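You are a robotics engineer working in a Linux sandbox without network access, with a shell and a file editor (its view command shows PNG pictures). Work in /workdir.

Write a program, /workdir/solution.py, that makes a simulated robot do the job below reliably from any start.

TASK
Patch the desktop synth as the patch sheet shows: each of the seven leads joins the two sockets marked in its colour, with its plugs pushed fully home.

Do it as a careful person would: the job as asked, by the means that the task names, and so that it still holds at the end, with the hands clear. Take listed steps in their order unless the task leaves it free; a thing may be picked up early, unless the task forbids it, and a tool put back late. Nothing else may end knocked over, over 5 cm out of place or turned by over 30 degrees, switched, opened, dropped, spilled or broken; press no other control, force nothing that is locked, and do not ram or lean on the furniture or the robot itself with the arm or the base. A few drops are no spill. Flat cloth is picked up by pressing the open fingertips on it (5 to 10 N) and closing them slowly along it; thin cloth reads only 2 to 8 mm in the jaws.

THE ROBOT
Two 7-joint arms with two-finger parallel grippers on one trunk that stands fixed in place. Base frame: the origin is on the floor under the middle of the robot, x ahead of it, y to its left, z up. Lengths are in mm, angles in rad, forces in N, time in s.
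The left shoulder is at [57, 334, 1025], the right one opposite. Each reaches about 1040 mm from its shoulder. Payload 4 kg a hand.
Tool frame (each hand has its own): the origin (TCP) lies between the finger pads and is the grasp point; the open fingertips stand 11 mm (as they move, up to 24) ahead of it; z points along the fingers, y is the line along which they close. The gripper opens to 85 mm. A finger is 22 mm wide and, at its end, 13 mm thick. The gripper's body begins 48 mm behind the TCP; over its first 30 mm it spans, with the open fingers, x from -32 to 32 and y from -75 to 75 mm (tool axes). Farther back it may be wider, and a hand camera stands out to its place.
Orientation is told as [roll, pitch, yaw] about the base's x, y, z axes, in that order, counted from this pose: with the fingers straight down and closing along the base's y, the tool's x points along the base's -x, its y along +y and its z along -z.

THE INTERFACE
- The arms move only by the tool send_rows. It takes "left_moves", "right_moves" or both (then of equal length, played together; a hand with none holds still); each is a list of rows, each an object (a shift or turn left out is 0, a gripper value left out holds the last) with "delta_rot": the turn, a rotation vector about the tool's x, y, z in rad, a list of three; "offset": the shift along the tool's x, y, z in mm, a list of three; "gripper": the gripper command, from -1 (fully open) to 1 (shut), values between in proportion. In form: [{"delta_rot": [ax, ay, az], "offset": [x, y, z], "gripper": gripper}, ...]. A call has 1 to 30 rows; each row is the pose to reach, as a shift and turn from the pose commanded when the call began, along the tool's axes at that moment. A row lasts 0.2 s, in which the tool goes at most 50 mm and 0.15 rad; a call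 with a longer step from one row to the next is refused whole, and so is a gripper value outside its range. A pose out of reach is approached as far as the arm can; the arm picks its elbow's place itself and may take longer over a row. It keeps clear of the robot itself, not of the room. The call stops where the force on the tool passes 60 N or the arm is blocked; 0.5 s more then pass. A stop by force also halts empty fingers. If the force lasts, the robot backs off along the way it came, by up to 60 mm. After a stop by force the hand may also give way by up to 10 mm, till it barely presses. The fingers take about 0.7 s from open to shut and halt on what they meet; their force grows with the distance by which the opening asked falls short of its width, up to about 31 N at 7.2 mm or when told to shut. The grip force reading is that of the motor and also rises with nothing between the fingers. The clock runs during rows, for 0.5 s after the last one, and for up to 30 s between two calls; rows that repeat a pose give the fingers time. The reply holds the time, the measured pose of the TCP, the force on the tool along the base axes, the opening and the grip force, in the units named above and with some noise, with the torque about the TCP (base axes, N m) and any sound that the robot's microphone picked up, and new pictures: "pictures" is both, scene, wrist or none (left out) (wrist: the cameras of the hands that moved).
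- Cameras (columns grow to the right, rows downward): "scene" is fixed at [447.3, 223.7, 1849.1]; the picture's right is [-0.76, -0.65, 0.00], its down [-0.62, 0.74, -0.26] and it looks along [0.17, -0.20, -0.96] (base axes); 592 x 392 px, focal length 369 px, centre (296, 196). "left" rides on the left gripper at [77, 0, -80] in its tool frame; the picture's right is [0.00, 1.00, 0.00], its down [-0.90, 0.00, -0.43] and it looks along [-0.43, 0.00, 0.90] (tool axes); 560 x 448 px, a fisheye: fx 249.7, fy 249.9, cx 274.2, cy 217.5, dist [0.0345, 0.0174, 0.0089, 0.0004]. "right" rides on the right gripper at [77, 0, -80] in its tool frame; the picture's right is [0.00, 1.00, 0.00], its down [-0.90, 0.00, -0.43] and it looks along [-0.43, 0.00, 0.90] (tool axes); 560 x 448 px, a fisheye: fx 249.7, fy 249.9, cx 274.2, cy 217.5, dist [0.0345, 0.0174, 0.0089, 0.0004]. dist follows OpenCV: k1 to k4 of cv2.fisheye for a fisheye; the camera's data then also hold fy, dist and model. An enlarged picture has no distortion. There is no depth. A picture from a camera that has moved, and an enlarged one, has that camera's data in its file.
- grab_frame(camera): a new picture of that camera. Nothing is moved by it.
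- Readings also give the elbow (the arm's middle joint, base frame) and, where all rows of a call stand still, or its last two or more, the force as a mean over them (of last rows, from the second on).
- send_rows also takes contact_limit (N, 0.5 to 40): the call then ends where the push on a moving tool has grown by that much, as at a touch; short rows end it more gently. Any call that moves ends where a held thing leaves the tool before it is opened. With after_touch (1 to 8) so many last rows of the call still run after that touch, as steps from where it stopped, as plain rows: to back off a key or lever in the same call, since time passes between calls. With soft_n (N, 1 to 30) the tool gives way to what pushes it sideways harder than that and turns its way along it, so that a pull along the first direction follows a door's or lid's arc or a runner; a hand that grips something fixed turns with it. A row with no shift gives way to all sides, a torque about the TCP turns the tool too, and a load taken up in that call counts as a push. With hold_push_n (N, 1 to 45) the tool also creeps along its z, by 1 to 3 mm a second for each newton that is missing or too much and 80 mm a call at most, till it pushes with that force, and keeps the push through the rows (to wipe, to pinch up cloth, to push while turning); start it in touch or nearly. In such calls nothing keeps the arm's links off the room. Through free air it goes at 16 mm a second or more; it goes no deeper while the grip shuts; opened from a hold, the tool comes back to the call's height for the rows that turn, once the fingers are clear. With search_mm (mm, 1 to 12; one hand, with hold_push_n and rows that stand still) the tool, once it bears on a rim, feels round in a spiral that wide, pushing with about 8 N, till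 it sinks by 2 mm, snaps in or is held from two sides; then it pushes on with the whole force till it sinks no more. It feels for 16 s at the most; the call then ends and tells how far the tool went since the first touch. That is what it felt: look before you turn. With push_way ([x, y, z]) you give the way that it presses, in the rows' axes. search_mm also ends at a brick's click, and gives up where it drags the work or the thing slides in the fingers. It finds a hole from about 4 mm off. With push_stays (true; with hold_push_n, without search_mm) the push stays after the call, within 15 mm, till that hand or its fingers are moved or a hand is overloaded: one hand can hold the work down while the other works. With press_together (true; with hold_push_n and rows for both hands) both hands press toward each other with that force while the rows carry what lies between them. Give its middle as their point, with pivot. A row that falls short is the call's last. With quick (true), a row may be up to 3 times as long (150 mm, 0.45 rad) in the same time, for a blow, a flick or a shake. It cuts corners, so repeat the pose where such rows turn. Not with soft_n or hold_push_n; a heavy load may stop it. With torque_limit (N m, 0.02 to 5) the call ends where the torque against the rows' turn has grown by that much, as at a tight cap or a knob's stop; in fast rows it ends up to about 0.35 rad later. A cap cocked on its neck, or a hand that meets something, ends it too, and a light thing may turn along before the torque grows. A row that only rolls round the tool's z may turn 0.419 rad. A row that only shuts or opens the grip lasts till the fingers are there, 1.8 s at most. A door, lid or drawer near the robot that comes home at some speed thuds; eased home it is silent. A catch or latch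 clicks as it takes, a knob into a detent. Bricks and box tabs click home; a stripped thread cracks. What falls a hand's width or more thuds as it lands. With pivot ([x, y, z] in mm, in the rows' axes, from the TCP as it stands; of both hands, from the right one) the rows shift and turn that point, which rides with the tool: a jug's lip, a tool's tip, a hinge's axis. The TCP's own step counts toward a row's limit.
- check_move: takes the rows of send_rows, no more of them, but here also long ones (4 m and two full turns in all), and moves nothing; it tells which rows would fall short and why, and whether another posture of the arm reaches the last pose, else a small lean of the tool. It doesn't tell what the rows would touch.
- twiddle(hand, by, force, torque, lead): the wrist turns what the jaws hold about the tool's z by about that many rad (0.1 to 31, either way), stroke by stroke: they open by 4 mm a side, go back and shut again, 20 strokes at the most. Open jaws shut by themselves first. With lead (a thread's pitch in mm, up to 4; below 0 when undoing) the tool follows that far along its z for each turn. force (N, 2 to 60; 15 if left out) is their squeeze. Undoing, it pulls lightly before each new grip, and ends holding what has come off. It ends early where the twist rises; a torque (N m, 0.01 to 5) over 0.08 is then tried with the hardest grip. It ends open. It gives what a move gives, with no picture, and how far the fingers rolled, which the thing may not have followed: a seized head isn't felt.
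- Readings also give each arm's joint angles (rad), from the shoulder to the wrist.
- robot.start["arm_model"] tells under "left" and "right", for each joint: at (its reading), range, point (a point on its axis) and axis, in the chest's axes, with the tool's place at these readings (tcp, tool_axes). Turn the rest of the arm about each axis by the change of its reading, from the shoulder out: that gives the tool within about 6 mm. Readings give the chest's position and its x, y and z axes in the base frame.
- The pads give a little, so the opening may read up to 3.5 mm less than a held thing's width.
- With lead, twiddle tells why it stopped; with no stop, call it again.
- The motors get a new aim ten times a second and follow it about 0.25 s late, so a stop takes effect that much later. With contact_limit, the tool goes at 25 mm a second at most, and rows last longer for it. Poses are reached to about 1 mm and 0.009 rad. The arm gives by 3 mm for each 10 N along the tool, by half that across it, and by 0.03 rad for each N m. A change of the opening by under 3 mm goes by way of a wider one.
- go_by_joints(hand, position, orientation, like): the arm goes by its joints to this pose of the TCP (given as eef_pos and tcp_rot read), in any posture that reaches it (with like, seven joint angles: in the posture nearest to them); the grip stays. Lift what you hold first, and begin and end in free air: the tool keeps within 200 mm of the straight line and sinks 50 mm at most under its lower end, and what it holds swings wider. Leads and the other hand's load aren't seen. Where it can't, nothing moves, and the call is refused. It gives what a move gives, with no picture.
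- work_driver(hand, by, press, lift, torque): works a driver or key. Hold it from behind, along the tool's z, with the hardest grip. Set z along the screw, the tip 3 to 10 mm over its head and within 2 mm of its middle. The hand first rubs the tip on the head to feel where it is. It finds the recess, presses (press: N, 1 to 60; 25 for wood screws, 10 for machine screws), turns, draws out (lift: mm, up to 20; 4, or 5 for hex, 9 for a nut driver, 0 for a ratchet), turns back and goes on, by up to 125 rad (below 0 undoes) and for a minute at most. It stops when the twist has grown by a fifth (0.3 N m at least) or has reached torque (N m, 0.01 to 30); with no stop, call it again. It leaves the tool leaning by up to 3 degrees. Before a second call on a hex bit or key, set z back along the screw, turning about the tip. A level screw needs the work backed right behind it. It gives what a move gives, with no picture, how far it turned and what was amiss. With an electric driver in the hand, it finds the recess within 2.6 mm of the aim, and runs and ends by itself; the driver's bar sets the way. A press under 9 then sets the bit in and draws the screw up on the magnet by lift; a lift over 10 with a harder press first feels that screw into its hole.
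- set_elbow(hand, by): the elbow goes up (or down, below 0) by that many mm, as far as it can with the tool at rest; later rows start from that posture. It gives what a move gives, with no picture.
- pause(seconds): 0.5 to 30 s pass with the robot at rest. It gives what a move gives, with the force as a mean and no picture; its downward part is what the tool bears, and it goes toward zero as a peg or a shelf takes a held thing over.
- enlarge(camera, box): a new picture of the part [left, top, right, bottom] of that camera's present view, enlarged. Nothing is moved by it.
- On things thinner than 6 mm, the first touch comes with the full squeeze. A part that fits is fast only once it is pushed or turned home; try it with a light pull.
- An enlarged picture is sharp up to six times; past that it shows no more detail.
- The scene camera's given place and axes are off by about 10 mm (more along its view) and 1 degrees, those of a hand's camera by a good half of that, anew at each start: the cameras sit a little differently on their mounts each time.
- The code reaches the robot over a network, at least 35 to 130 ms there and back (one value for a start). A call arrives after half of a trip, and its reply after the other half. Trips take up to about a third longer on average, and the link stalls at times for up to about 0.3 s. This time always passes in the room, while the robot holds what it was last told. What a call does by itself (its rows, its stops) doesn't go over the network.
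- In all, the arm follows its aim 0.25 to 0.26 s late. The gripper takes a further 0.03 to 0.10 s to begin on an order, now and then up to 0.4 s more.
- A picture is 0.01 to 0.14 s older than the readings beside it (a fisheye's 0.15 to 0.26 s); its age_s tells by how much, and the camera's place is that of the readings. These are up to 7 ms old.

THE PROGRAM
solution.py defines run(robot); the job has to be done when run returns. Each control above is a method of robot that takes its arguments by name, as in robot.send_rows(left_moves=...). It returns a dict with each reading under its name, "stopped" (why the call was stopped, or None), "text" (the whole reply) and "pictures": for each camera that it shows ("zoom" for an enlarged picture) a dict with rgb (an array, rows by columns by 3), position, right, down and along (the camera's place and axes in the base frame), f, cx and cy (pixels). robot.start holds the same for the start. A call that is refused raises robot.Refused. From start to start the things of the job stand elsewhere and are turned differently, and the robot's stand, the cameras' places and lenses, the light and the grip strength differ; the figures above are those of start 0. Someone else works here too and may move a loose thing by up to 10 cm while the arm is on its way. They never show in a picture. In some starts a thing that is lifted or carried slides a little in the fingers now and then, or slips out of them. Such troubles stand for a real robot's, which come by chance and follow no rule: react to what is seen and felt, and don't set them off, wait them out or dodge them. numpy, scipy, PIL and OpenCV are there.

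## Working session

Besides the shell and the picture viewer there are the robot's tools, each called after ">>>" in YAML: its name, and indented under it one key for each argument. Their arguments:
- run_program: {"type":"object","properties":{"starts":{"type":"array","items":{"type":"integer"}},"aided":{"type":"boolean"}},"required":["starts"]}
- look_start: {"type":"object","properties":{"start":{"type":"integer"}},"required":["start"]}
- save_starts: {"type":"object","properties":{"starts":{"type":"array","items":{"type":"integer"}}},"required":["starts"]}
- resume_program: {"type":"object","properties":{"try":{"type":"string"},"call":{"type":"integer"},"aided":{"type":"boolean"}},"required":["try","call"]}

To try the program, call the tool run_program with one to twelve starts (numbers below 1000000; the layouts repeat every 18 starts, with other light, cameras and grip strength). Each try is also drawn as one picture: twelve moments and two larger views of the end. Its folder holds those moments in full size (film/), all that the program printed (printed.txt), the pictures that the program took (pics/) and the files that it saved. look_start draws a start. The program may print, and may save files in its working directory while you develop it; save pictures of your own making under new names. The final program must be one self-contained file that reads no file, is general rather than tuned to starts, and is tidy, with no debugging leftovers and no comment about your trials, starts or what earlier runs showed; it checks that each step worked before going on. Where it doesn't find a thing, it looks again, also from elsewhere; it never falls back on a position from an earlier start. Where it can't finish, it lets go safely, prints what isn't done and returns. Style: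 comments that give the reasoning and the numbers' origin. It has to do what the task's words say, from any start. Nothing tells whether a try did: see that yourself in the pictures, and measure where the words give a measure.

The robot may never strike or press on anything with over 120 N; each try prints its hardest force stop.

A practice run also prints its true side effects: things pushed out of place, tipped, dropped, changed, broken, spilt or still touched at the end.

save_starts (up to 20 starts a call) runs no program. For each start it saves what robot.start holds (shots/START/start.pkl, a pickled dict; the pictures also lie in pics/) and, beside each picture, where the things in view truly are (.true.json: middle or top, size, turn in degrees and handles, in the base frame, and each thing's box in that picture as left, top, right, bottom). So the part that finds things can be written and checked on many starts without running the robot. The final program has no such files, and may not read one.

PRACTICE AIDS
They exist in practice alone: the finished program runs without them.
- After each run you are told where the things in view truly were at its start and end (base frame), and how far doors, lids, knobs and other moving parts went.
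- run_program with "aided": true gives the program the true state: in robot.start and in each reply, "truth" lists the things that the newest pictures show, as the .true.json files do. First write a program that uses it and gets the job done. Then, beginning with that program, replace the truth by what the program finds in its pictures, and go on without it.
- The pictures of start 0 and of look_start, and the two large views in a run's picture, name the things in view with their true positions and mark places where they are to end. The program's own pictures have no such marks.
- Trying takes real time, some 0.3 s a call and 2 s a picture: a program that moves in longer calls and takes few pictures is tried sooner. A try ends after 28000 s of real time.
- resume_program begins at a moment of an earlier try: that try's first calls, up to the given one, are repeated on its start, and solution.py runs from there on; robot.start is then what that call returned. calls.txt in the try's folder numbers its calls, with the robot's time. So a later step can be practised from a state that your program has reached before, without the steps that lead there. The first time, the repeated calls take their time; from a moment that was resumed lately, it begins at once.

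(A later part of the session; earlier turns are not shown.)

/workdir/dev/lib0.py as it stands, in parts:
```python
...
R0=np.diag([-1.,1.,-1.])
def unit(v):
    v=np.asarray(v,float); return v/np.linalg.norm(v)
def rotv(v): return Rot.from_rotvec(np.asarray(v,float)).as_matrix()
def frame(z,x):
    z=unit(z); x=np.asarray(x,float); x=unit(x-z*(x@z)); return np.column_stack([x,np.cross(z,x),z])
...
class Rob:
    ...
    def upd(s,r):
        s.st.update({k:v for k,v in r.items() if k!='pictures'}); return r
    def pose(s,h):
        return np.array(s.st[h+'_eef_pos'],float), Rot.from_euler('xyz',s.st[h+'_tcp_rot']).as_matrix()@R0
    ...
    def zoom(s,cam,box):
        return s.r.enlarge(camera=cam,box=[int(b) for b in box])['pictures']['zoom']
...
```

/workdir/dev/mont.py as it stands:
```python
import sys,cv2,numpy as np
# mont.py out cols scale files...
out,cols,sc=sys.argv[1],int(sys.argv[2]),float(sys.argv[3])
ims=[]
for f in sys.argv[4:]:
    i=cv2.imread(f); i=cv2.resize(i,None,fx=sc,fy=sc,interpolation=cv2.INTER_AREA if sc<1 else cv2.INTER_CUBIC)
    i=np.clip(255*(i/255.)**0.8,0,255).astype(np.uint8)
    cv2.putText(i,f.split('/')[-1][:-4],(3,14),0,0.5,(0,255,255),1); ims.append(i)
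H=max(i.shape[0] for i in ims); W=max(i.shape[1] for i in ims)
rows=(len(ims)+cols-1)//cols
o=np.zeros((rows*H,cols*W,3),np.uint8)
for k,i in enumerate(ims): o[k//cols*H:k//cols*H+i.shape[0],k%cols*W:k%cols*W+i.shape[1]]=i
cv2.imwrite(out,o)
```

```bash
cd /workdir/dev; cat > kin0.py <<'EOF'
class Arm:
    def __init__(s,m,chest):
        s.at=np.array(m['at']); s.rng=np.array(m['range']); s.pt=np.array(m['point'])+chest
        s.ax=np.array([unit(a) for a in m['axis']]); s.tcp=np.array(m['tcp'])+chest; s.axes=np.array(m['tool_axes']).T
    def fk(s,q):
        R=np.eye(3); t=np.zeros(3); P=[];A=[]
        Rs=Rot.from_rotvec(s.ax*(np.asarray(q)-s.at)[:,None]).as_matrix()
        for i in range(7):
            P.append(R@s.pt[i]+t); A.append(R@s.ax[i])
            t=t+R@(s.pt[i]-Rs[i]@s.pt[i]); R=R@Rs[i]
        return R@s.tcp+t,R@s.axes,np.array(P),np.array(A)
    def jac(s,q):
        p,R,P,A=s.fk(q)
        return p,R,P,A,np.vstack([np.cross(A,p-P).T/300,A.T])
    def cost(s,q):
        P=s.fk(q)[2]
        m=np.minimum(q-s.rng[:,0],s.rng[:,1]-q)
        return np.sum(np.maximum(0,0.5-m)**2)*4+ (np.maximum(0,abs(P[3][1])-450)/100)**2+(np.maximum(0,1150-P[3][2])/200)**2
    def ik(s,p,R,q,iters=60,tidy=0.0):
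        q=np.array(q,float)
        for k in range(iters):
            pp,RR,P,A,J=s.jac(q)
            e=np.r_[(p-pp)/300,Rot.from_matrix(R@RR.T).as_rotvec()]
            Jp=J.T@np.linalg.inv(J@J.T+1e-4*np.eye(6))
            dq=Jp@e
            if tidy and k<iters-8:
                n=np.linalg.svd(J)[2][-1]
                dq=dq-n*np.clip(tidy*(s.cost(q+0.02*n)-s.cost(q-0.02*n))/0.04,-0.1,0.1)
            dq*=min(1,0.4/(np.abs(dq).max()+1e-9))
            q=np.clip(q+dq,s.rng[:,0]+0.02,s.rng[:,1]-0.02)
            if not tidy and np.abs(e).max()<1e-4: break
        pp,RR,_,_=s.fk(q)
        return q,max(np.linalg.norm(p-pp)/300,Rot.from_matrix(R@RR.T).magnitude())
    def best(s,p,R,q0):
        out=[]
        for d7 in (0,-2,-4):
            q=np.array(q0,float); q[6]=np.clip(q[6]+d7,-2.5,2.5)
            q,e=s.ik(p,R,q,tidy=0.2)
            if e<2e-3: out.append((s.cost(q)+0.02*np.sum((q-q0)**2),tuple(q)))
        return np.array(min(out)[1]) if out else None
def hand_R(lean,az,flip=False):
    # lean: tool z from straight down toward heading az; camera on the lower/near side unless flip
    h=np.array([np.cos(az),np.sin(az),0]); z=np.sin(lean)*h+np.cos(lean)*np.array([0,0,-1.])
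    x=-np.cos(lean)*h-np.sin(lean)*np.array([0,0,1.])
    return frame(z,-x if flip else x)
EOF
cat > t1.py <<'EOF'
exec(open('lib0.py').read()); exec(open('kin0.py').read())
import json
s=pickle.load(open('../shots/0/start.pkl','rb'))
A={h:Arm(s['arm_model'][h],np.array(s['chest position'])) for h in ('left','right')}
print(A['right'].fk([0.229, 1.0, -0.653, 0.667, 0.536, 1.581, 2.527])[:3])
def ray(c,u,v):
    d=np.array(c['along'])+np.array(c['right'])*(u-c['cx'])/c['f']+np.array(c['down'])*(v-c['cy'])/c['f']; return np.array(c['position']),unit(d)
def tri(rs):
    M=sum(np.eye(3)-np.outer(d,d) for o,d in rs); b=sum((np.eye(3)-np.outer(d,d))@o for o,d in rs); return np.linalg.solve(M,b)
c1=json.load(open('../runs/002_start0/pics/002_zoom.json')); c2=json.load(open('../runs/002_start0/pics/006_zoom.json'))
for a,b in (((841-592,322),(1068-560,285)),((1014-592,110),(596-560,299)),((804-592,294),(1052-560,350)),((978-592,85),(615-560,364)),((1015-592,353),(923-560,13)),((751-592,251),(1045-560,440))):
    print(tri([ray(c1,*a),ray(c2,*b)]).round(1))
for h in A:
    for lean in (0,35,60,90):
        for az in (-45,0,45):
            R=hand_R(np.radians(lean),np.radians(az),lean>45)
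            q=A[h].best(np.array([740,-40,830.]),R,A[h].at)
            print(h,lean,az,None if q is None else (q.round(2),A[h].fk(q)[2][3].round()))
EOF
python3 t1.py
```

```text
(array([657.9376758 , -70.12308882, 952.73537038]), array([[-1.00000068e+00,  2.06510538e-04,  2.80821308e-04],
       [ 2.05458942e-04,  1.00000015e+00,  9.55494578e-04],
       [-2.80844951e-04,  9.55311919e-04, -1.00000083e+00]]), array([[  60.1       , -329.7       ,  896.5       ],
       [  61.36984599, -334.96094014, 1024.9       ],
       [ 235.17933602, -300.9582304 , 1138.60077796],
       [ 404.39170367, -256.27571227, 1255.48203055],
       [ 571.45295874, -131.72833466, 1261.09699115],
       [ 657.92734111,  -70.575863  , 1262.23558825],
       [ 657.8681995 ,  -70.20256888, 1094.73550719]]))
[678.5  77.5 802.5]
[ 673.4 -183.1  847.3]
[724.   78.7 804. ]
[ 719.3 -186.5  837.4]
[533.6 -15.7 740.1]
[786.5  81.2 819.8]
left 0 -45 None
left 0 0 None
left 0 45 None
left 35 -45 (array([-0.05,  1.33, -1.28,  1.18,  1.46,  0.83,  2.76]), array([ 467.,  359., 1129.]))
left 35 0 (array([ 0.25,  1.25, -1.05,  1.09,  1.65,  1.12,  1.74]), array([ 447.,  241., 1164.]))
left 35 45 None
left 60 -45 (array([-0.1 ,  1.21, -0.83,  1.55, -0.11, -0.33,  1.  ]), array([ 450.,  377., 1177.]))
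left 60 0 (array([ 0.64,  1.06, -0.16,  1.44, -1.17, -0.76,  0.77]), array([ 357.,  116., 1232.]))
left 60 45 None
left 90 -45 (array([ 0.17,  1.33, -0.23,  1.57,  0.58, -1.25,  0.06]), array([ 464.,  268., 1126.]))
left 90 0 (array([ 0.71,  1.34, -0.13,  1.43, -0.74, -1.38,  0.34]), array([ 376.,   69., 1120.]))
left 90 45 None
right 0 -45 None
right 0 0 None
right 0 45 None
right 35 -45 (array([ 0.57,  1.22, -0.27,  0.66,  0.9 ,  1.31,  1.44]), array([ 396., -122., 1171.]))
right 35 0 (array([ 0.35,  0.95, -0.32,  1.32,  1.1 ,  0.6 ,  1.81]), array([ 382., -216., 1271.]))
right 35 45 (array([-0.23,  1.34, -1.34,  1.31,  1.47,  0.83,  2.81]), array([ 455., -433., 1127.]))
right 60 -45 (array([ 0.79,  1.32,  0.07,  0.74,  1.04,  1.3 , -1.98]), array([ 349.,  -43., 1131.]))
right 60 0 (array([ 0.15,  1.18, -0.81,  1.63, -0.81, -1.15,  0.96]), array([ 444., -278., 1188.]))
right 60 45 (array([-0.29,  1.22, -0.88,  1.64,  0.06, -0.28,  0.95]), array([ 434., -451., 1175.]))
right 90 -45 (array([ 0.87,  1.64,  0.16,  0.49,  1.39,  1.57, -2.12]), array([336., -13., 996.]))
right 90 0 (array([ 0.53,  1.32, -0.19,  1.63, -0.57, -1.5 ,  0.26]), array([ 413., -127., 1132.]))
right 90 45 (array([-0.07,  1.35, -0.34,  1.64,  0.79, -1.22,  0.11]), array([ 468., -366., 1121.]))
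```

```bash
cd /workdir/dev; cat > cam0.py <<'EOF'
CT=np.column_stack([[0,1,0],unit([-0.9024,0,-0.4309]),unit([-0.4309,0,0.9024])]); CP=np.array([77,0,-80.])
def fish_px(p,R,P):
    d=(np.atleast_2d(P)-(p+R@CP))@(R@CT); r=np.hypot(d[:,0],d[:,1])+1e-9; th=np.arctan2(r,d[:,2])
    td=th*(1+0.0345*th**2+0.0174*th**4+0.0089*th**6)
    return np.c_[274.2+249.7*td*d[:,0]/r,217.5+249.9*td*d[:,1]/r]
def aim(target,dist,lean,az,flip=False,roll=0.,off=0.):
    # tool pose whose camera has target 'off' rad above its optical axis at dist
    R=hand_R(np.radians(lean),np.radians(az),flip)@rotv([0,0,np.radians(roll)])
    a=R@CT@np.array([0,-np.sin(off),np.cos(off)])
    return np.asarray(target,float)-dist*a-R@CP,R
class Rob2(Rob):
    def __init__(s,robot):
        super().__init__(robot); st=robot.start
        try: m=st['arm_model']
        except KeyError: m=pickle.load(open('/workdir/shots/0/start.pkl','rb'))['arm_model']
        s.arm={h:Arm(m[h],np.array(st['chest position'])) for h in ('left','right')}
        s.log=[]
    def q(s,h): return np.array(s.st[h+'_joint angles'])
    def jump(s,h,p,R):
        q=s.arm[h].best(p,R,s.q(h))
        if q is None: print('no ik',h,p); return False
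        t=s.st['time']; t0=time.time()
        try: r=s.upd(s.r.go_by_joints(hand=h,position=[float(a) for a in p],orientation=Rot.from_matrix(R@R0).as_euler('xyz').tolist(),like=q.tolist()))
        except s.r.Refused as e: print('refused',e); return False
        pp,RR=s.pose(h)
        print(h,'jump',p.round(),'err',(pp-p).round(1),'dq',(s.q(h)-q).round(2),'elbow',r[h+'_elbow'],r['stopped'],'dt',round(r['time']-t,1),'real',round(time.time()-t0,1))
        return True
    def look(s,h,pts,tag='',margin=5):
        p,R=s.pose(h); uv=fish_px(p,R,pts)
        lo=np.maximum(uv.min(0)-margin,0); hi=np.minimum(uv.max(0)+margin,[560,448])
        t0=time.time()
        c=s.zoom(h,[lo[0],lo[1],hi[0],hi[1]])
        s.log.append(dict(tag=tag,hand=h,p=p,R=R,cam=c,st={k:v for k,v in s.st.items() if k!='text'}))
        print('look',tag,round(c['f']),'real',round(time.time()-t0,1))
        return c
    def save(s): pickle.dump(s.log,open('log.pkl','wb'))
def boxpts(c,hx,hy,hz=0): return np.array([[c[0]+a*hx,c[1]+b*hy,c[2]+d*hz] for a in(-1,1) for b in(-1,1) for d in(-1,1)])
EOF
cat > e2.py <<'EOF'
def run(robot):
    r=Rob2(robot); t0=time.time()
    ys=np.mean([t['centre'][1] for t in robot.start['truth'] if t['name']=='yellow synth plug'])*0.8-20
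    S=np.array([705,ys,800.])
    park={'left':(np.array([400,330,1080.]),hand_R(0.2,0)),'right':(np.array([400,-330,1080.]),hand_R(0.2,0))}
    r.jump('left',*park['left'])
    for h,sg in (('right',-1),('left',1)):
        if h=='right':
            if r.jump(h,*aim([705,-30,800],400,15,0,off=0.1)):
                r.look(h,boxpts([705,-30,800],90,270),'find')
            if r.jump(h,*aim([930,ys,870],480,35,0,off=0.1)):
                r.look(h,boxpts([930,ys,870],60,240,130),'sheet')
        for k,(d,lean,az,flip,roll,off) in enumerate(((260,10,0,0,0,0.2),(250,35,-sg*40,0,0,0.15),(260,30,0,0,-sg*0+sg*70,0.1),(260,55,-sg*15,1,0,0.15))):
            if r.jump(h,*aim(S,d,lean,az,flip,roll,off)):
                r.look(h,boxpts(S,35,160),'cal%d'%k)
        c=np.array([690,sg*350+ys*0.5,745.])
        if r.jump(h,*aim(c,350,5,0,off=0.15)):
            r.look(h,boxpts(c,150,180),'leads')
        r.jump(h,*park[h])
    r.log.append(dict(tag='scene',hand='scene',cam=r.zoom('scene',[0,0,592,392])))
    r.log.append(dict(tag='truth',truth=robot.start['truth']))
    r.save(); print(time.time()-t0)
EOF
cat lib0.py kin0.py cam0.py e2.py > ../solution.py
```

```text
(no output)
```

>>> run_program:
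  starts: [0,13,15,16]
  aided: true

```text
start 0: the program ran to its end; ended at 81 s after 26 calls; force stops 0; side effects: none; picture: runs/004_start0/film.png
truly, at the start (base frame, mm): red synth lead middle [798.0, 206.0, 747.0]; red synth plug middle [699.0, 175.0, 748.0], turned -64.0 degrees; red synth plug middle [703.0, 236.0, 747.0], turned -93.0 degrees; yellow synth lead middle [587.0, -139.0, 743.0]; yellow synth plug middle [551.0, -46.0, 747.0], turned 174.0 degrees; yellow synth plug middle [594.0, -39.0, 747.0], turned 68.0 degrees; white synth lead middle [831.0, -365.0, 743.0]; white synth plug middle [733.0, -385.0, 747.0], turned -96.0 degrees; white synth plug middle [734.0, -341.0, 747.0], turned 93.0 degrees; green synth lead middle [692.0, -317.0, 743.0]; green synth plug middle [596.0, -353.0, 747.0], turned -95.0 degrees; green synth plug middle [595.0, -309.0, 747.0], turned 125.0 degrees; blue synth lead middle [733.0, 456.0, 743.0]; blue synth plug middle [657.0, 391.0, 747.0], turned -83.0 degrees; blue synth plug middle [636.0, 430.0, 747.0], turned 135.0 degrees; orange synth lead middle [664.0, -422.0, 743.0]
truly, at the end (base frame, mm): red synth lead middle [798.0, 206.0, 747.0]; red synth plug middle [699.0, 175.0, 748.0], turned -64.0 degrees; red synth plug middle [703.0, 236.0, 747.0], turned -93.0 degrees; yellow synth lead middle [587.0, -139.0, 743.0]; yellow synth plug middle [551.0, -46.0, 747.0], turned 174.0 degrees; yellow synth plug middle [594.0, -39.0, 747.0], turned 68.0 degrees; white synth lead middle [831.0, -365.0, 743.0]; white synth plug middle [733.0, -385.0, 747.0], turned -96.0 degrees; white synth plug middle [734.0, -341.0, 747.0], turned 93.0 degrees; green synth lead middle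 [692.0, -317.0, 743.0]; green synth plug middle [596.0, -353.0, 747.0], turned -95.0 degrees; green synth plug middle [595.0, -309.0, 747.0], turned 125.0 degrees; blue synth lead middle [733.0, 456.0, 743.0]; blue synth plug middle [657.0, 391.0, 747.0], turned -83.0 degrees; blue synth plug middle [636.0, 430.0, 747.0], turned 135.0 degrees; orange synth lead middle [664.0, -422.0, 743.0]
left jump [ 400.  330. 1080.] err [-0.4  0.   0.1] dq [ 0.04  0.04 -0.02  0.    0.05  0.02 -0.06] elbow [66.7, 486.4, 1415.8] None dt 3.1 real 2.5
right jump [ 572.  -30. 1071.] err [0.2 0.3 0.3] dq [ 0.01 -0.    0.02 -0.01 -0.02  0.    0.01] elbow [297.4, -275.4, 1367.0] None dt 2.5 real 2.1
look find 338 real 2.3
right jump [ 647.  -54. 1125.] err [-0.5 -0.4  0. ] dq [ 0. -0.  0.  0. -0. -0. -0.] elbow [262.5, -292.0, 1390.9] None dt 1.9 real 1.5
look sheet 388 real 1.7
right jump [689. -54. 972.] err [0.  0.5 0. ] dq [-0.    0.   -0.01  0.    0.01  0.    0.  ] elbow [394.1, -254.4, 1270.1] None dt 2.3 real 2.1
look cal0 391 real 1.6
right jump [ 638. -110.  933.] err [-0.1  0.1  0.2] dq [ 0.01 -0.01  0.02 -0.   -0.02 -0.01  0.01] elbow [338.9, -466.1, 1307.8] None dt 3.5 real 3.1
look cal1 381 real 2.3
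right jump [619. -64. 941.] err [-0.2  0.5 -0.4] dq [ 0.01 -0.05  0.07 -0.   -0.05 -0.07  0.  ] elbow [410.9, -374.4, 1248.4] None dt 3.3 real 2.5
look cal2 397 real 1.7
right jump [571. -90. 896.] err [ 0.3  0.1 -0.2] dq [-0.   -0.02  0.01 -0.   -0.01 -0.03 -0.01] elbow [441.9, -436.4, 1160.0] None dt 14.8 real 11.8
look cal3 402 real 2.0
right jump [ 643. -377.  997.] err [0.  0.1 0.2] dq [-0.01 -0.01 -0.04 -0.01  0.03 -0.01 -0.02] elbow [347.2, -216.4, 1310.2] None dt 9.9 real 6.8
look leads 398 real 1.9
right jump [ 400. -330. 1080.] err [0.4 0.1 0. ] dq [-0.07  0.06 -0.   -0.   -0.05  0.04  0.06] elbow [83.2, -146.3, 1403.8] None dt 3.9 real 3.2
no ik left [688.69895159 -54.         971.98701048]
left jump [638.   2. 933.] err [ 0.2 -0.5 -0.4] dq [ 0.01 -0.02  0.04 -0.   -0.03 -0.03  0.01] elbow [393.0, 395.8, 1275.9] None dt 4.2 real 3.5
look cal1 382 real 1.8
left jump [619. -44. 941.] err [ 0.1 -0.3  0.1] dq [ 0.01 -0.05  0.09 -0.   -0.07 -0.06 -0.  ] elbow [415.3, 266.9, 1238.1] None dt 3.0 real 1.9
look cal2 400 real 1.5
left jump [571. -18. 896.] err [ 0.  -0.2 -0.1] dq [ 0.   -0.02  0.02 -0.   -0.01 -0.02 -0.01] elbow [448.0, 314.2, 1187.6] None dt 15.0 real 10.8
look cal3 404 real 1.9
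left jump [643. 323. 997.] err [-0.1  0.   0. ] dq [ 0.01  0.01  0.03  0.   -0.02  0.01  0.02] elbow [348.6, 157.8, 1279.1] None dt 10.5 real 7.5
look leads 398 real 2.1
left jump [ 400.  330. 1080.] err [ 0.2 -0.2  0.5] dq [ 0.01 -0.    0.01  0.    0.   -0.01 -0.01] elbow [90.9, 134.6, 1395.8] None dt 3.4 real 3.0
86.11393666267395

start 13: the program ran to its end; ended at 81 s after 24 calls; force stops 0; side effects: none; picture: runs/004_start13/film.png
truly, at the start (base frame, mm): red synth lead middle [676.0, 163.0, 743.0]; red synth plug middle [576.0, 157.0, 747.0], turned -119.0 degrees; red synth plug middle [583.0, 201.0, 747.0], turned 94.0 degrees; yellow synth lead middle [603.0, -248.0, 754.0]; yellow synth plug middle [576.0, -195.0, 747.0], turned 104.0 degrees; yellow synth plug middle [620.0, -192.0, 747.0], turned 54.0 degrees; white synth lead middle [817.0, -449.0, 743.0]; white synth plug middle [722.0, -480.0, 747.0], turned -119.0 degrees; white synth plug middle [717.0, -436.0, 747.0], turned 135.0 degrees; green synth lead middle [649.0, -318.0, 745.0]; green synth plug middle [576.0, -301.0, 747.0], turned -97.0 degrees; green synth plug middle [575.0, -257.0, 747.0], turned 92.0 degrees; blue synth lead middle [786.0, 298.0, 743.0]; blue synth plug middle [701.0, 245.0, 747.0], turned -91.0 degrees; blue synth plug middle [687.0, 286.0, 747.0], turned 127.0 degrees; orange synth lead middle [696.0, -499.0, 743.0]
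truly, at the end (base frame, mm): red synth lead middle [676.0, 163.0, 743.0]; red synth plug middle [576.0, 157.0, 747.0], turned -119.0 degrees; red synth plug middle [583.0, 201.0, 747.0], turned 94.0 degrees; yellow synth lead middle [603.0, -248.0, 754.0]; yellow synth plug middle [576.0, -195.0, 747.0], turned 104.0 degrees; yellow synth plug middle [620.0, -192.0, 747.0], turned 54.0 degrees; white synth lead middle [817.0, -449.0, 743.0]; white synth plug middle [722.0, -480.0, 747.0], turned -119.0 degrees; white synth plug middle [717.0, -436.0, 747.0], turned 135.0 degrees; green synth lead middle [649.0, -318.0, 745.0]; green synth plug middle [576.0, -301.0, 747.0], turned -97.0 degrees; green synth plug middle [575.0, -257.0, 747.0], turned 92.0 degrees; blue synth lead middle [786.0, 298.0, 743.0]; blue synth plug middle [701.0, 245.0, 747.0], turned -91.0 degrees; blue synth plug middle [687.0, 286.0, 747.0], turned 127.0 degrees; orange synth lead middle [696.0, -499.0, 743.0]
left jump [ 400.  330. 1080.] err [0.  0.2 0.1] dq [-0.01  0.   -0.   -0.   -0.01 -0.    0.  ] elbow [59.1, 467.6, 1421.6] None dt 4.6 real 4.2
right jump [ 572.  -30. 1071.] err [0.2 0.  0.2] dq [-0.    0.01 -0.01 -0.01  0.01  0.01  0.  ] elbow [322.5, -294.2, 1350.4] None dt 2.8 real 2.1
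look find 337 real 2.4
right jump [ 647. -175. 1125.] err [-0.3  0.1  0.2] dq [ 0.   -0.01  0.02  0.   -0.02 -0.01  0.01] elbow [239.5, -391.9, 1398.8] None dt 2.1 real 1.9
look sheet 387 real 1.6
right jump [ 689. -175.  972.] err [-0.2  0.1 -0.8] dq [ 0.   -0.01  0.02  0.   -0.02 -0.01  0.01] elbow [387.0, -367.0, 1288.2] None dt 2.1 real 1.9
look cal0 391 real 1.5
right jump [ 638. -231.  933.] err [-0.2  0.6 -0.3] dq [ 0.03 -0.01  0.04  0.   -0.06  0.    0.05] elbow [268.4, -440.7, 1374.6] None dt 14.9 real 12.8
look cal1 382 real 2.1
right jump [ 619. -185.  941.] err [0.2 0.2 0. ] dq [-0.02 -0.   -0.03  0.    0.02  0.   -0.01] elbow [237.2, -270.3, 1401.3] None dt 3.1 real 2.7
look cal2 399 real 1.6
right jump [ 571. -211.  896.] err [0.1 0.3 0.3] dq [-0.02 -0.07 -0.07  0.   -0.03  0.06  0.07] elbow [249.0, -29.8, 1252.8] None dt 5.7 real 4.9
look cal3 404 real 1.7
right jump [ 643. -437.  997.] err [ 0.1 -0.5  0. ] dq [0. 0. 0. 0. 0. 0. 0.] elbow [367.3, -241.9, 1298.6] None dt 6.1 real 4.2
look leads 400 real 1.7
right jump [ 400. -330. 1080.] err [ 0.2  0.  -0.1] dq [-0.    0.   -0.   -0.   -0.   -0.    0.01] elbow [110.3, -114.0, 1384.9] None dt 3.7 real 2.5
no ik left [ 688.69895159 -174.8         971.98701048]
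no ik left [ 637.69952995 -118.3282004   932.78807726]
left jump [ 619. -164.  941.] err [ 0.3  0.5 -0.6] dq [ 0.    0.    0.01  0.   -0.01  0.    0.  ] elbow [181.0, -31.2, 1204.3] None dt 15.7 real 14.1
look cal2 401 real 1.9
left jump [ 571. -139.  896.] err [-0.6 -0.1 -0.4] dq [ 0.   -0.    0.    0.    0.12 -0.   -0.12] elbow [85.8, -13.9, 1264.5] None dt 5.6 real 4.4
look cal3 402 real 1.8
left jump [643. 263. 997.] err [-0.2 -0.1  0.3] dq [-0.    0.    0.    0.   -0.01 -0.    0.  ] elbow [309.0, 185.7, 1331.6] None dt 8.3 real 5.9
look leads 400 real 1.7
left jump [ 400.  330. 1080.] err [-0.2  0.2 -0.3] dq [ 0.02  0.01  0.    0.    0.01  0.01 -0.02] elbow [54.0, 206.9, 1428.3] None dt 6.3 real 5.3
88.22096753120422

start 15: the program ran to its end; ended at 94 s after 26 calls; force stops 0; side effects: none; picture: runs/004_start15/film.png
truly, at the start (base frame, mm): red synth lead middle [809.0, 391.0, 743.0]; red synth plug middle [722.0, 342.0, 747.0], turned -91.0 degrees; red synth plug middle [710.0, 383.0, 747.0], turned 114.0 degrees; yellow synth lead middle [572.0, 42.0, 743.0]; yellow synth plug middle [555.0, 140.0, 747.0], turned 162.0 degrees; yellow synth plug middle [599.0, 138.0, 747.0], turned 56.0 degrees; white synth lead middle [692.0, -253.0, 743.0]; white synth plug middle [598.0, -289.0, 747.0], turned -104.0 degrees; white synth plug middle [592.0, -245.0, 747.0], turned 136.0 degrees; green synth lead middle [683.0, -174.0, 743.0]; green synth plug middle [587.0, -202.0, 747.0], turned -108.0 degrees; green synth plug middle [584.0, -159.0, 747.0], turned 132.0 degrees; blue synth lead middle [670.0, 412.0, 743.0]; blue synth plug middle [573.0, 386.0, 747.0], turned -112.0 degrees; blue synth plug middle [572.0, 430.0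, 747.0], turned 109.0 degrees; orange synth lead middle [728.0, -358.0, 743.0]
truly, at the end (base frame, mm): red synth lead middle [809.0, 391.0, 743.0]; red synth plug middle [722.0, 342.0, 747.0], turned -91.0 degrees; red synth plug middle [710.0, 383.0, 747.0], turned 114.0 degrees; yellow synth lead middle [572.0, 42.0, 743.0]; yellow synth plug middle [555.0, 140.0, 747.0], turned 162.0 degrees; yellow synth plug middle [599.0, 138.0, 747.0], turned 56.0 degrees; white synth lead middle [692.0, -253.0, 743.0]; white synth plug middle [598.0, -289.0, 747.0], turned -104.0 degrees; white synth plug middle [592.0, -245.0, 747.0], turned 136.0 degrees; green synth lead middle [683.0, -174.0, 743.0]; green synth plug middle [587.0, -202.0, 747.0], turned -108.0 degrees; green synth plug middle [584.0, -159.0, 747.0], turned 132.0 degrees; blue synth lead middle [670.0, 412.0, 743.0]; blue synth plug middle [573.0, 386.0, 747.0], turned -112.0 degrees; blue synth plug middle [572.0, 430.0, 747.0], turned 109.0 degrees; orange synth lead middle [728.0, -358.0, 743.0]
left jump [ 400.  330. 1080.] err [-0.8 -0.1  0.1] dq [-0.02  0.01 -0.    0.   -0.01 -0.    0.01] elbow [56.2, 465.5, 1422.4] None dt 5.0 real 4.7
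right jump [ 572.  -30. 1071.] err [-0.   0.1 -0.2] dq [ 0.  0.  0.  0.  0.  0. -0.] elbow [262.6, -243.5, 1383.1] None dt 1.5 real 1.8
look find 337 real 1.6
right jump [ 647.   91. 1125.] err [-0.1  0.  -0.5] dq [ 0.   -0.    0.01  0.01 -0.01 -0.01  0.  ] elbow [272.8, -153.9, 1340.0] None dt 2.1 real 1.8
look sheet 386 real 1.7
no ik right [688.69895159  91.2        971.98701048]
right jump [638.  35. 933.] err [0.  0.1 0.1] dq [ 0.01 -0.01  0.01 -0.   -0.01 -0.01  0.  ] elbow [361.7, -327.1, 1318.6] None dt 3.2 real 2.9
look cal1 382 real 2.0
right jump [619.  81. 941.] err [-0.  -0.2 -0.2] dq [ 0.01 -0.04  0.08  0.   -0.07 -0.06 -0.  ] elbow [415.4, -228.7, 1226.5] None dt 3.4 real 3.2
look cal2 400 real 1.5
right jump [571.  55. 896.] err [-0.2 -0.  -0.5] dq [ 0.01 -0.03  0.03 -0.   -0.01 -0.02 -0.02] elbow [444.0, -273.7, 1191.0] None dt 15.0 real 14.3
look cal3 402 real 1.9
right jump [ 643. -304.  997.] err [-0.1  0.2  0. ] dq [ 0.   -0.   -0.01  0.    0.01  0.01 -0.  ] elbow [318.9, -205.8, 1334.9] None dt 9.1 real 7.2
look leads 398 real 1.8
right jump [ 400. -330. 1080.] err [186.9   7.2 -41. ] dq [ 1.62  0.77  1.55 -0.48 -0.15 -0.09 -0.12] elbow [254.8, -331.5, 1397.1] stopped (right hand): the arm was blocked (hand on something outside); the commanded pose is now the measured one dt 3.7 real 2.9
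left jump [689.  91. 972.] err [ 0.2  0.3 -0.3] dq [ 0.   -0.01 -0.02  0.    0.02 -0.02  0.  ] elbow [332.3, 56.5, 1199.8] None dt 17.3 real 13.3
look cal0 391 real 1.8
left jump [638. 148. 933.] err [-0.4 -0.2  0.5] dq [-0.01 -0.05 -0.06 -0.    0.03 -0.06 -0.  ] elbow [270.6, 73.3, 1282.3] None dt 5.2 real 3.5
look cal1 382 real 1.7
left jump [619. 102. 941.] err [-0.1  0.1  0.3] dq [-0.   -0.03 -0.03  0.    0.03 -0.04 -0.01] elbow [172.2, -10.5, 1246.8] None dt 2.0 real 1.2
look cal2 401 real 1.4
left jump [571. 127. 896.] err [-0.4  0.1 -0. ] dq [-0.    0.    0.    0.   -0.    0.01 -0.  ] elbow [154.6, -58.6, 1155.3] None dt 9.7 real 6.8
look cal3 404 real 1.7
left jump [643. 396. 997.] err [0.  0.5 0.4] dq [-0.01 -0.01 -0.04 -0.    0.02 -0.01 -0.01] elbow [357.7, 220.5, 1303.2] None dt 12.8 real 11.5
look leads 400 real 2.3
left jump [ 400.  330. 1080.] err [-0.4 -0.2  0. ] dq [-0.02  0.02  0.    0.   -0.02  0.01  0.02] elbow [74.8, 159.9, 1407.5] None dt 3.9 real 4.4
101.68326091766357

start 16: the program ran to its end; ended at 85 s after 28 calls; force stops 0; side effects: none; picture: runs/004_start16/film.png
truly, at the start (base frame, mm): red synth lead middle [767.0, 379.0, 743.0]; red synth plug middle [669.0, 353.0, 747.0], turned -103.0 degrees; red synth plug middle [669.0, 397.0, 747.0], turned 121.0 degrees; yellow synth lead middle [617.0, -57.0, 743.0]; yellow synth plug middle [556.0, 22.0, 747.0], turned -170.0 degrees; yellow synth plug middle [596.0, 41.0, 747.0], turned 86.0 degrees; white synth lead middle [704.0, -267.0, 743.0]; white synth plug middle [607.0, -294.0, 747.0], turned -109.0 degrees; white synth plug middle [605.0, -250.0, 747.0], turned 131.0 degrees; green synth lead middle [668.0, -156.0, 743.0]; green synth plug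 middle [572.0, -172.0, 747.0], turned -101.0 degrees; green synth plug middle [570.0, -128.0, 747.0], turned 99.0 degrees; blue synth lead middle [798.0, 422.0, 745.0]; blue synth plug middle [708.0, 466.0, 747.0], turned -123.0 degrees; blue synth plug middle [736.0, 500.0, 747.0], turned -130.0 degrees; orange synth lead middle [694.0, -389.0, 743.0]
truly, at the end (base frame, mm): red synth lead middle [767.0, 379.0, 743.0]; red synth plug middle [669.0, 353.0, 747.0], turned -103.0 degrees; red synth plug middle [669.0, 397.0, 747.0], turned 121.0 degrees; yellow synth lead middle [617.0, -57.0, 743.0]; yellow synth plug middle [556.0, 22.0, 747.0], turned -170.0 degrees; yellow synth plug middle [596.0, 41.0, 747.0], turned 86.0 degrees; white synth lead middle [704.0, -267.0, 743.0]; white synth plug middle [607.0, -294.0, 747.0], turned -109.0 degrees; white synth plug middle [605.0, -250.0, 747.0], turned 131.0 degrees; green synth lead middle [668.0, -156.0, 743.0]; green synth plug middle [572.0, -172.0, 747.0], turned -101.0 degrees; green synth plug middle [570.0, -128.0, 747.0], turned 99.0 degrees; blue synth lead middle [798.0, 422.0, 745.0]; blue synth plug middle [708.0, 466.0, 747.0], turned -123.0 degrees; blue synth plug middle [736.0, 500.0, 747.0], turned -130.0 degrees; orange synth lead middle [694.0, -389.0, 743.0]
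left jump [ 400.  330. 1080.] err [-0.3  0.5  0. ] dq [ 0.05  0.05 -0.01 -0.    0.06  0.03 -0.07] elbow [70.9, 490.4, 1415.0] None dt 3.6 real 3.3
right jump [ 572.  -30. 1071.] err [0.5 0.3 0.5] dq [ 0.   -0.    0.01 -0.   -0.    0.   -0.  ] elbow [292.2, -275.0, 1371.6] None dt 2.0 real 1.9
look find 337 real 2.6
right jump [ 647.    5. 1125.] err [-0.1 -0.  -0.2] dq [ 0.  0.  0. -0. -0. -0.  0.] elbow [276.1, -241.4, 1373.8] None dt 1.6 real 1.4
look sheet 388 real 1.5
right jump [689.   5. 972.] err [ 0.   0.2 -0.2] dq [-0.01  0.01 -0.05  0.    0.04  0.   -0.01] elbow [396.8, -196.0, 1239.7] None dt 2.4 real 2.1
look cal0 391 real 1.5
right jump [638. -51. 933.] err [-0.2 -0.4  0.3] dq [ 0.01 -0.02  0.03  0.01 -0.02 -0.03  0.01] elbow [358.3, -417.1, 1305.3] None dt 3.8 real 3.3
look cal1 383 real 2.2
right jump [619.  -5. 941.] err [-0.3 -0.3 -0.4] dq [ 0.   -0.05  0.08  0.01 -0.06 -0.07 -0.  ] elbow [416.0, -316.2, 1242.5] None dt 3.1 real 2.9
look cal2 400 real 1.5
right jump [571. -31. 896.] err [-0.5  0.2 -0. ] dq [ 0.01 -0.02  0.02 -0.   -0.01 -0.02 -0.02] elbow [453.2, -364.7, 1169.2] None dt 14.7 real 11.8
look cal3 404 real 1.8
right jump [ 643. -347.  997.] err [ 0.5 -0.4  0.3] dq [-0.01 -0.02 -0.05 -0.01  0.04 -0.02 -0.02] elbow [347.3, -189.2, 1298.1] None dt 9.9 real 6.9
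look leads 399 real 1.7
right jump [ 400. -330. 1080.] err [-0.7 -0.4 -0.2] dq [ 0.01 -0.    0.    0.    0.01 -0.01 -0.01] elbow [73.3, -166.4, 1414.1] None dt 3.7 real 2.8
left jump [689.   5. 972.] err [ 0.4 -0.4 -0.1] dq [ 0.01  0.    0.01 -0.01 -0.01  0.    0.  ] elbow [404.2, 213.9, 1235.5] None dt 5.4 real 4.4
look cal0 392 real 1.8
left jump [638.  62. 933.] err [ 0.   0.  -0.4] dq [ 0.    0.    0.    0.    0.01  0.   -0.01] elbow [363.1, 436.3, 1296.0] None dt 3.7 real 2.6
look cal1 382 real 1.5
left jump [619.  16. 941.] err [ 0.1 -0.2 -0.2] dq [ 0.01 -0.05  0.07  0.   -0.05 -0.06  0.  ] elbow [420.7, 326.6, 1244.4] None dt 3.0 real 3.0
look cal2 400 real 1.8
left jump [571.  41. 896.] err [-0.2  0.   0.1] dq [ 0.   -0.02  0.02  0.    0.   -0.01 -0.02] elbow [450.9, 377.0, 1167.5] None dt 14.7 real 9.2
look cal3 405 real 1.8
left jump [643. 353. 997.] err [ 0.  -0.5  0. ] dq [-0.01 -0.02 -0.05 -0.01  0.04 -0.02 -0.02] elbow [347.7, 190.5, 1301.2] None dt 9.9 real 8.0
look leads 398 real 2.3
left jump [ 400.  330. 1080.] err [-0.3  0.  -0.2] dq [ 0.02 -0.01  0.01  0.    0.01 -0.01 -0.01] elbow [70.3, 166.5, 1411.6] None dt 3.8 real 3.6
92.09320068359375
```

```bash
cd /workdir; ls runs runs/004*; cat runs/004*/printed.txt; tail -qn1 runs/00[4-7]*/printed.txt
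```

```text
runs:
002_start0
003_start0
004_start0
004_start13
004_start15
004_start16

runs/004_start0:
calls.txt
film
film.png
log.pkl
pics
printed.txt
solution.py

runs/004_start13:
calls.txt
film
film.png
log.pkl
pics
printed.txt
solution.py

runs/004_start15:
calls.txt
film
film.png
log.pkl
pics
printed.txt
solution.py

runs/004_start16:
calls.txt
film
film.png
log.pkl
pics
printed.txt
solution.py
left jump [ 400.  330. 1080.] err [-0.4  0.   0.1] dq [ 0.04  0.04 -0.02  0.    0.05  0.02 -0.06] elbow [66.7, 486.4, 1415.8] None dt 3.1 real 2.5
right jump [ 572.  -30. 1071.] err [0.2 0.3 0.3] dq [ 0.01 -0.    0.02 -0.01 -0.02  0.    0.01] elbow [297.4, -275.4, 1367.0] None dt 2.5 real 2.1
look find 338 real 2.3
right jump [ 647.  -54. 1125.] err [-0.5 -0.4  0. ] dq [ 0. -0.  0.  0. -0. -0. -0.] elbow [262.5, -292.0, 1390.9] None dt 1.9 real 1.5
look sheet 388 real 1.7
right jump [689. -54. 972.] err [0.  0.5 0. ] dq [-0.    0.   -0.01  0.    0.01  0.    0.  ] elbow [394.1, -254.4, 1270.1] None dt 2.3 real 2.1
look cal0 391 real 1.6
right jump [ 638. -110.  933.] err [-0.1  0.1  0.2] dq [ 0.01 -0.01  0.02 -0.   -0.02 -0.01  0.01] elbow [338.9, -466.1, 1307.8] None dt 3.5 real 3.1
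look cal1 381 real 2.3
right jump [619. -64. 941.] err [-0.2  0.5 -0.4] dq [ 0.01 -0.05  0.07 -0.   -0.05 -0.07  0.  ] elbow [410.9, -374.4, 1248.4] None dt 3.3 real 2.5
look cal2 397 real 1.7
right jump [571. -90. 896.] err [ 0.3  0.1 -0.2] dq [-0.   -0.02  0.01 -0.   -0.01 -0.03 -0.01] elbow [441.9, -436.4, 1160.0] None dt 14.8 real 11.8
look cal3 402 real 2.0
right jump [ 643. -377.  997.] err [0.  0.1 0.2] dq [-0.01 -0.01 -0.04 -0.01  0.03 -0.01 -0.02] elbow [347.2, -216.4, 1310.2] None dt 9.9 real 6.8
look leads 398 real 1.9
right jump [ 400. -330. 1080.] err [0.4 0.1 0. ] dq [-0.07  0.06 -0.   -0.   -0.05  0.04  0.06] elbow [83.2, -146.3, 1403.8] None dt 3.9 real 3.2
no ik left [688.69895159 -54.         971.98701048]
left jump [638.   2. 933.] err [ 0.2 -0.5 -0.4] dq [ 0.01 -0.02  0.04 -0.   -0.03 -0.03  0.01] elbow [393.0, 395.8, 1275.9] None dt 4.2 real 3.5
look cal1 382 real 1.8
left jump [619. -44. 941.] err [ 0.1 -0.3  0.1] dq [ 0.01 -0.05  0.09 -0.   -0.07 -0.06 -0.  ] elbow [415.3, 266.9, 1238.1] None dt 3.0 real 1.9
look cal2 400 real 1.5
left jump [571. -18. 896.] err [ 0.  -0.2 -0.1] dq [ 0.   -0.02  0.02 -0.   -0.01 -0.02 -0.01] elbow [448.0, 314.2, 1187.6] None dt 15.0 real 10.8
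look cal3 404 real 1.9
left jump [643. 323. 997.] err [-0.1  0.   0. ] dq [ 0.01  0.01  0.03  0.   -0.02  0.01  0.02] elbow [348.6, 157.8, 1279.1] None dt 10.5 real 7.5
look leads 398 real 2.1
left jump [ 400.  330. 1080.] err [ 0.2 -0.2  0.5] dq [ 0.01 -0.    0.01  0.    0.   -0.01 -0.01] elbow [90.9, 134.6, 1395.8] None dt 3.4 real 3.0
86.11393666267395
left jump [ 400.  330. 1080.] err [0.  0.2 0.1] dq [-0.01  0.   -0.   -0.   -0.01 -0.    0.  ] elbow [59.1, 467.6, 1421.6] None dt 4.6 real 4.2
right jump [ 572.  -30. 1071.] err [0.2 0.  0.2] dq [-0.    0.01 -0.01 -0.01  0.01  0.01  0.  ] elbow [322.5, -294.2, 1350.4] None dt 2.8 real 2.1
look find 337 real 2.4
right jump [ 647. -175. 1125.] err [-0.3  0.1  0.2] dq [ 0.   -0.01  0.02  0.   -0.02 -0.01  0.01] elbow [239.5, -391.9, 1398.8] None dt 2.1 real 1.9
look sheet 387 real 1.6
right jump [ 689. -175.  972.] err [-0.2  0.1 -0.8] dq [ 0.   -0.01  0.02  0.   -0.02 -0.01  0.01] elbow [387.0, -367.0, 1288.2] None dt 2.1 real 1.9
look cal0 391 real 1.5
right jump [ 638. -231.  933.] err [-0.2  0.6 -0.3] dq [ 0.03 -0.01  0.04  0.   -0.06  0.    0.05] elbow [268.4, -440.7, 1374.6] None dt 14.9 real 12.8
look cal1 382 real 2.1
right jump [ 619. -185.  941.] err [0.2 0.2 0. ] dq [-0.02 -0.   -0.03  0.    0.02  0.   -0.01] elbow [237.2, -270.3, 1401.3] None dt 3.1 real 2.7
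look cal2 399 real 1.6
right jump [ 571. -211.  896.] err [0.1 0.3 0.3] dq [-0.02 -0.07 -0.07  0.   -0.03  0.06  0.07] elbow [249.0, -29.8, 1252.8] None dt 5.7 real 4.9
look cal3 404 real 1.7
right jump [ 643. -437.  997.] err [ 0.1 -0.5  0. ] dq [0. 0. 0. 0. 0. 0. 0.] elbow [367.3, -241.9, 1298.6] None dt 6.1 real 4.2
look leads 400 real 1.7
right jump [ 400. -330. 1080.] err [ 0.2  0.  -0.1] dq [-0.    0.   -0.   -0.   -0.   -0.    0.01] elbow [110.3, -114.0, 1384.9] None dt 3.7 real 2.5
no ik left [ 688.69895159 -174.8         971.98701048]
no ik left [ 637.69952995 -118.3282004   932.78807726]
left jump [ 619. -164.  941.] err [ 0.3  0.5 -0.6] dq [ 0.    0.    0.01  0.   -0.01  0.    0.  ] elbow [181.0, -31.2, 1204.3] None dt 15.7 real 14.1
look cal2 401 real 1.9
left jump [ 571. -139.  896.] err [-0.6 -0.1 -0.4] dq [ 0.   -0.    0.    0.    0.12 -0.   -0.12] elbow [85.8, -13.9, 1264.5] None dt 5.6 real 4.4
look cal3 402 real 1.8
left jump [643. 263. 997.] err [-0.2 -0.1  0.3] dq [-0.    0.    0.    0.   -0.01 -0.    0.  ] elbow [309.0, 185.7, 1331.6] None dt 8.3 real 5.9
look leads 400 real 1.7
left jump [ 400.  330. 1080.] err [-0.2  0.2 -0.3] dq [ 0.02  0.01  0.    0.    0.01  0.01 -0.02] elbow [54.0, 206.9, 1428.3] None dt 6.3 real 5.3
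88.22096753120422
left jump [ 400.  330. 1080.] err [-0.8 -0.1  0.1] dq [-0.02  0.01 -0.    0.   -0.01 -0.    0.01] elbow [56.2, 465.5, 1422.4] None dt 5.0 real 4.7
right jump [ 572.  -30. 1071.] err [-0.   0.1 -0.2] dq [ 0.  0.  0.  0.  0.  0. -0.] elbow [262.6, -243.5, 1383.1] None dt 1.5 real 1.8
look find 337 real 1.6
right jump [ 647.   91. 1125.] err [-0.1  0.  -0.5] dq [ 0.   -0.    0.01  0.01 -0.01 -0.01  0.  ] elbow [272.8, -153.9, 1340.0] None dt 2.1 real 1.8
look sheet 386 real 1.7
no ik right [688.69895159  91.2        971.98701048]
right jump [638.  35. 933.] err [0.  0.1 0.1] dq [ 0.01 -0.01  0.01 -0.   -0.01 -0.01  0.  ] elbow [361.7, -327.1, 1318.6] None dt 3.2 real 2.9
look cal1 382 real 2.0
right jump [619.  81. 941.] err [-0.  -0.2 -0.2] dq [ 0.01 -0.04  0.08  0.   -0.07 -0.06 -0.  ] elbow [415.4, -228.7, 1226.5] None dt 3.4 real 3.2
look cal2 400 real 1.5
right jump [571.  55. 896.] err [-0.2 -0.  -0.5] dq [ 0.01 -0.03  0.03 -0.   -0.01 -0.02 -0.02] elbow [444.0, -273.7, 1191.0] None dt 15.0 real 14.3
look cal3 402 real 1.9
right jump [ 643. -304.  997.] err [-0.1  0.2  0. ] dq [ 0.   -0.   -0.01  0.    0.01  0.01 -0.  ] elbow [318.9, -205.8, 1334.9] None dt 9.1 real 7.2
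look leads 398 real 1.8
right jump [ 400. -330. 1080.] err [186.9   7.2 -41. ] dq [ 1.62  0.77  1.55 -0.48 -0.15 -0.09 -0.12] elbow [254.8, -331.5, 1397.1] stopped (right hand): the arm was blocked (hand on something outside); the commanded pose is now the measured one dt 3.7 real 2.9
left jump [689.  91. 972.] err [ 0.2  0.3 -0.3] dq [ 0.   -0.01 -0.02  0.    0.02 -0.02  0.  ] elbow [332.3, 56.5, 1199.8] None dt 17.3 real 13.3
look cal0 391 real 1.8
left jump [638. 148. 933.] err [-0.4 -0.2  0.5] dq [-0.01 -0.05 -0.06 -0.    0.03 -0.06 -0.  ] elbow [270.6, 73.3, 1282.3] None dt 5.2 real 3.5
look cal1 382 real 1.7
left jump [619. 102. 941.] err [-0.1  0.1  0.3] dq [-0.   -0.03 -0.03  0.    0.03 -0.04 -0.01] elbow [172.2, -10.5, 1246.8] None dt 2.0 real 1.2
look cal2 401 real 1.4
left jump [571. 127. 896.] err [-0.4  0.1 -0. ] dq [-0.    0.    0.    0.   -0.    0.01 -0.  ] elbow [154.6, -58.6, 1155.3] None dt 9.7 real 6.8
look cal3 404 real 1.7
left jump [643. 396. 997.] err [0.  0.5 0.4] dq [-0.01 -0.01 -0.04 -0.    0.02 -0.01 -0.01] elbow [357.7, 220.5, 1303.2] None dt 12.8 real 11.5
look leads 400 real 2.3
left jump [ 400.  330. 1080.] err [-0.4 -0.2  0. ] dq [-0.02  0.02  0.    0.   -0.02  0.01  0.02] elbow [74.8, 159.9, 1407.5] None dt 3.9 real 4.4
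101.68326091766357
left jump [ 400.  330. 1080.] err [-0.3  0.5  0. ] dq [ 0.05  0.05 -0.01 -0.    0.06  0.03 -0.07] elbow [70.9, 490.4, 1415.0] None dt 3.6 real 3.3
right jump [ 572.  -30. 1071.] err [0.5 0.3 0.5] dq [ 0.   -0.    0.01 -0.   -0.    0.   -0.  ] elbow [292.2, -275.0, 1371.6] None dt 2.0 real 1.9
look find 337 real 2.6
right jump [ 647.    5. 1125.] err [-0.1 -0.  -0.2] dq [ 0.  0.  0. -0. -0. -0.  0.] elbow [276.1, -241.4, 1373.8] None dt 1.6 real 1.4
look sheet 388 real 1.5
right jump [689.   5. 972.] err [ 0.   0.2 -0.2] dq [-0.01  0.01 -0.05  0.    0.04  0.   -0.01] elbow [396.8, -196.0, 1239.7] None dt 2.4 real 2.1
look cal0 391 real 1.5
right jump [638. -51. 933.] err [-0.2 -0.4  0.3] dq [ 0.01 -0.02  0.03  0.01 -0.02 -0.03  0.01] elbow [358.3, -417.1, 1305.3] None dt 3.8 real 3.3
look cal1 383 real 2.2
right jump [619.  -5. 941.] err [-0.3 -0.3 -0.4] dq [ 0.   -0.05  0.08  0.01 -0.06 -0.07 -0.  ] elbow [416.0, -316.2, 1242.5] None dt 3.1 real 2.9
look cal2 400 real 1.5
right jump [571. -31. 896.] err [-0.5  0.2 -0. ] dq [ 0.01 -0.02  0.02 -0.   -0.01 -0.02 -0.02] elbow [453.2, -364.7, 1169.2] None dt 14.7 real 11.8
look cal3 404 real 1.8
right jump [ 643. -347.  997.] err [ 0.5 -0.4  0.3] dq [-0.01 -0.02 -0.05 -0.01  0.04 -0.02 -0.02] elbow [347.3, -189.2, 1298.1] None dt 9.9 real 6.9
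look leads 399 real 1.7
right jump [ 400. -330. 1080.] err [-0.7 -0.4 -0.2] dq [ 0.01 -0.    0.    0.    0.01 -0.01 -0.01] elbow [73.3, -166.4, 1414.1] None dt 3.7 real 2.8
left jump [689.   5. 972.] err [ 0.4 -0.4 -0.1] dq [ 0.01  0.    0.01 -0.01 -0.01  0.    0.  ] elbow [404.2, 213.9, 1235.5] None dt 5.4 real 4.4
look cal0 392 real 1.8
left jump [638.  62. 933.] err [ 0.   0.  -0.4] dq [ 0.    0.    0.    0.    0.01  0.   -0.01] elbow [363.1, 436.3, 1296.0] None dt 3.7 real 2.6
look cal1 382 real 1.5
left jump [619.  16. 941.] err [ 0.1 -0.2 -0.2] dq [ 0.01 -0.05  0.07  0.   -0.05 -0.06  0.  ] elbow [420.7, 326.6, 1244.4] None dt 3.0 real 3.0
look cal2 400 real 1.8
left jump [571.  41. 896.] err [-0.2  0.   0.1] dq [ 0.   -0.02  0.02  0.    0.   -0.01 -0.02] elbow [450.9, 377.0, 1167.5] None dt 14.7 real 9.2
look cal3 405 real 1.8
left jump [643. 353. 997.] err [ 0.  -0.5  0. ] dq [-0.01 -0.02 -0.05 -0.01  0.04 -0.02 -0.02] elbow [347.7, 190.5, 1301.2] None dt 9.9 real 8.0
look leads 398 real 2.3
left jump [ 400.  330. 1080.] err [-0.3  0.  -0.2] dq [ 0.02 -0.01  0.01  0.    0.01 -0.01 -0.01] elbow [70.3, 166.5, 1411.6] None dt 3.8 real 3.6
92.09320068359375
86.11393666267395
88.22096753120422
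101.68326091766357
92.09320068359375
```

```bash
cd /workdir
python3 dev/mont.py v/a.png 4 0.7 $(ls runs/004_start0/pics/*zoom.png | head -12); cd runs/004_start15; cat calls.txt | tr '\n' ';' | cut -c1-500; ls film; cd ../..; python3 dev/mont.py v/b.png 2 1 runs/004_start15/film/05* runs/004_start15/film/06*
```

```text
1 5.0 s go_by_joints;2 6.5 s go_by_joints;3 6.6 s enlarge;4 8.6 s go_by_joints;5 8.6 s enlarge;6 11.8 s go_by_joints;7 11.8 s enlarge;8 15.2 s go_by_joints;9 15.2 s enlarge;10 30.2 s go_by_joints;11 30.2 s enlarge;12 39.3 s go_by_joints;13 39.4 s enlarge;14 43.0 s go_by_joints;15 60.3 s go_by_joints;16 60.4 s enlarge;17 65.5 s go_by_joints;18 65.6 s enlarge;19 67.5 s go_by_joints;20 67.5 s enlarge;21 77.2 s go_by_joints;22 77.3 s enlarge;23 90.0 s go_by_joints;24 90.0 s enlarge;25 93.9 s go_by_j
00_0s.png
01_5s.png
02_12s.png
03_12s.png
04_30s.png
05_39s.png
06_60s.png
07_66s.png
08_77s.png
09_77s.png
10_90s.png
11_94s.png
```

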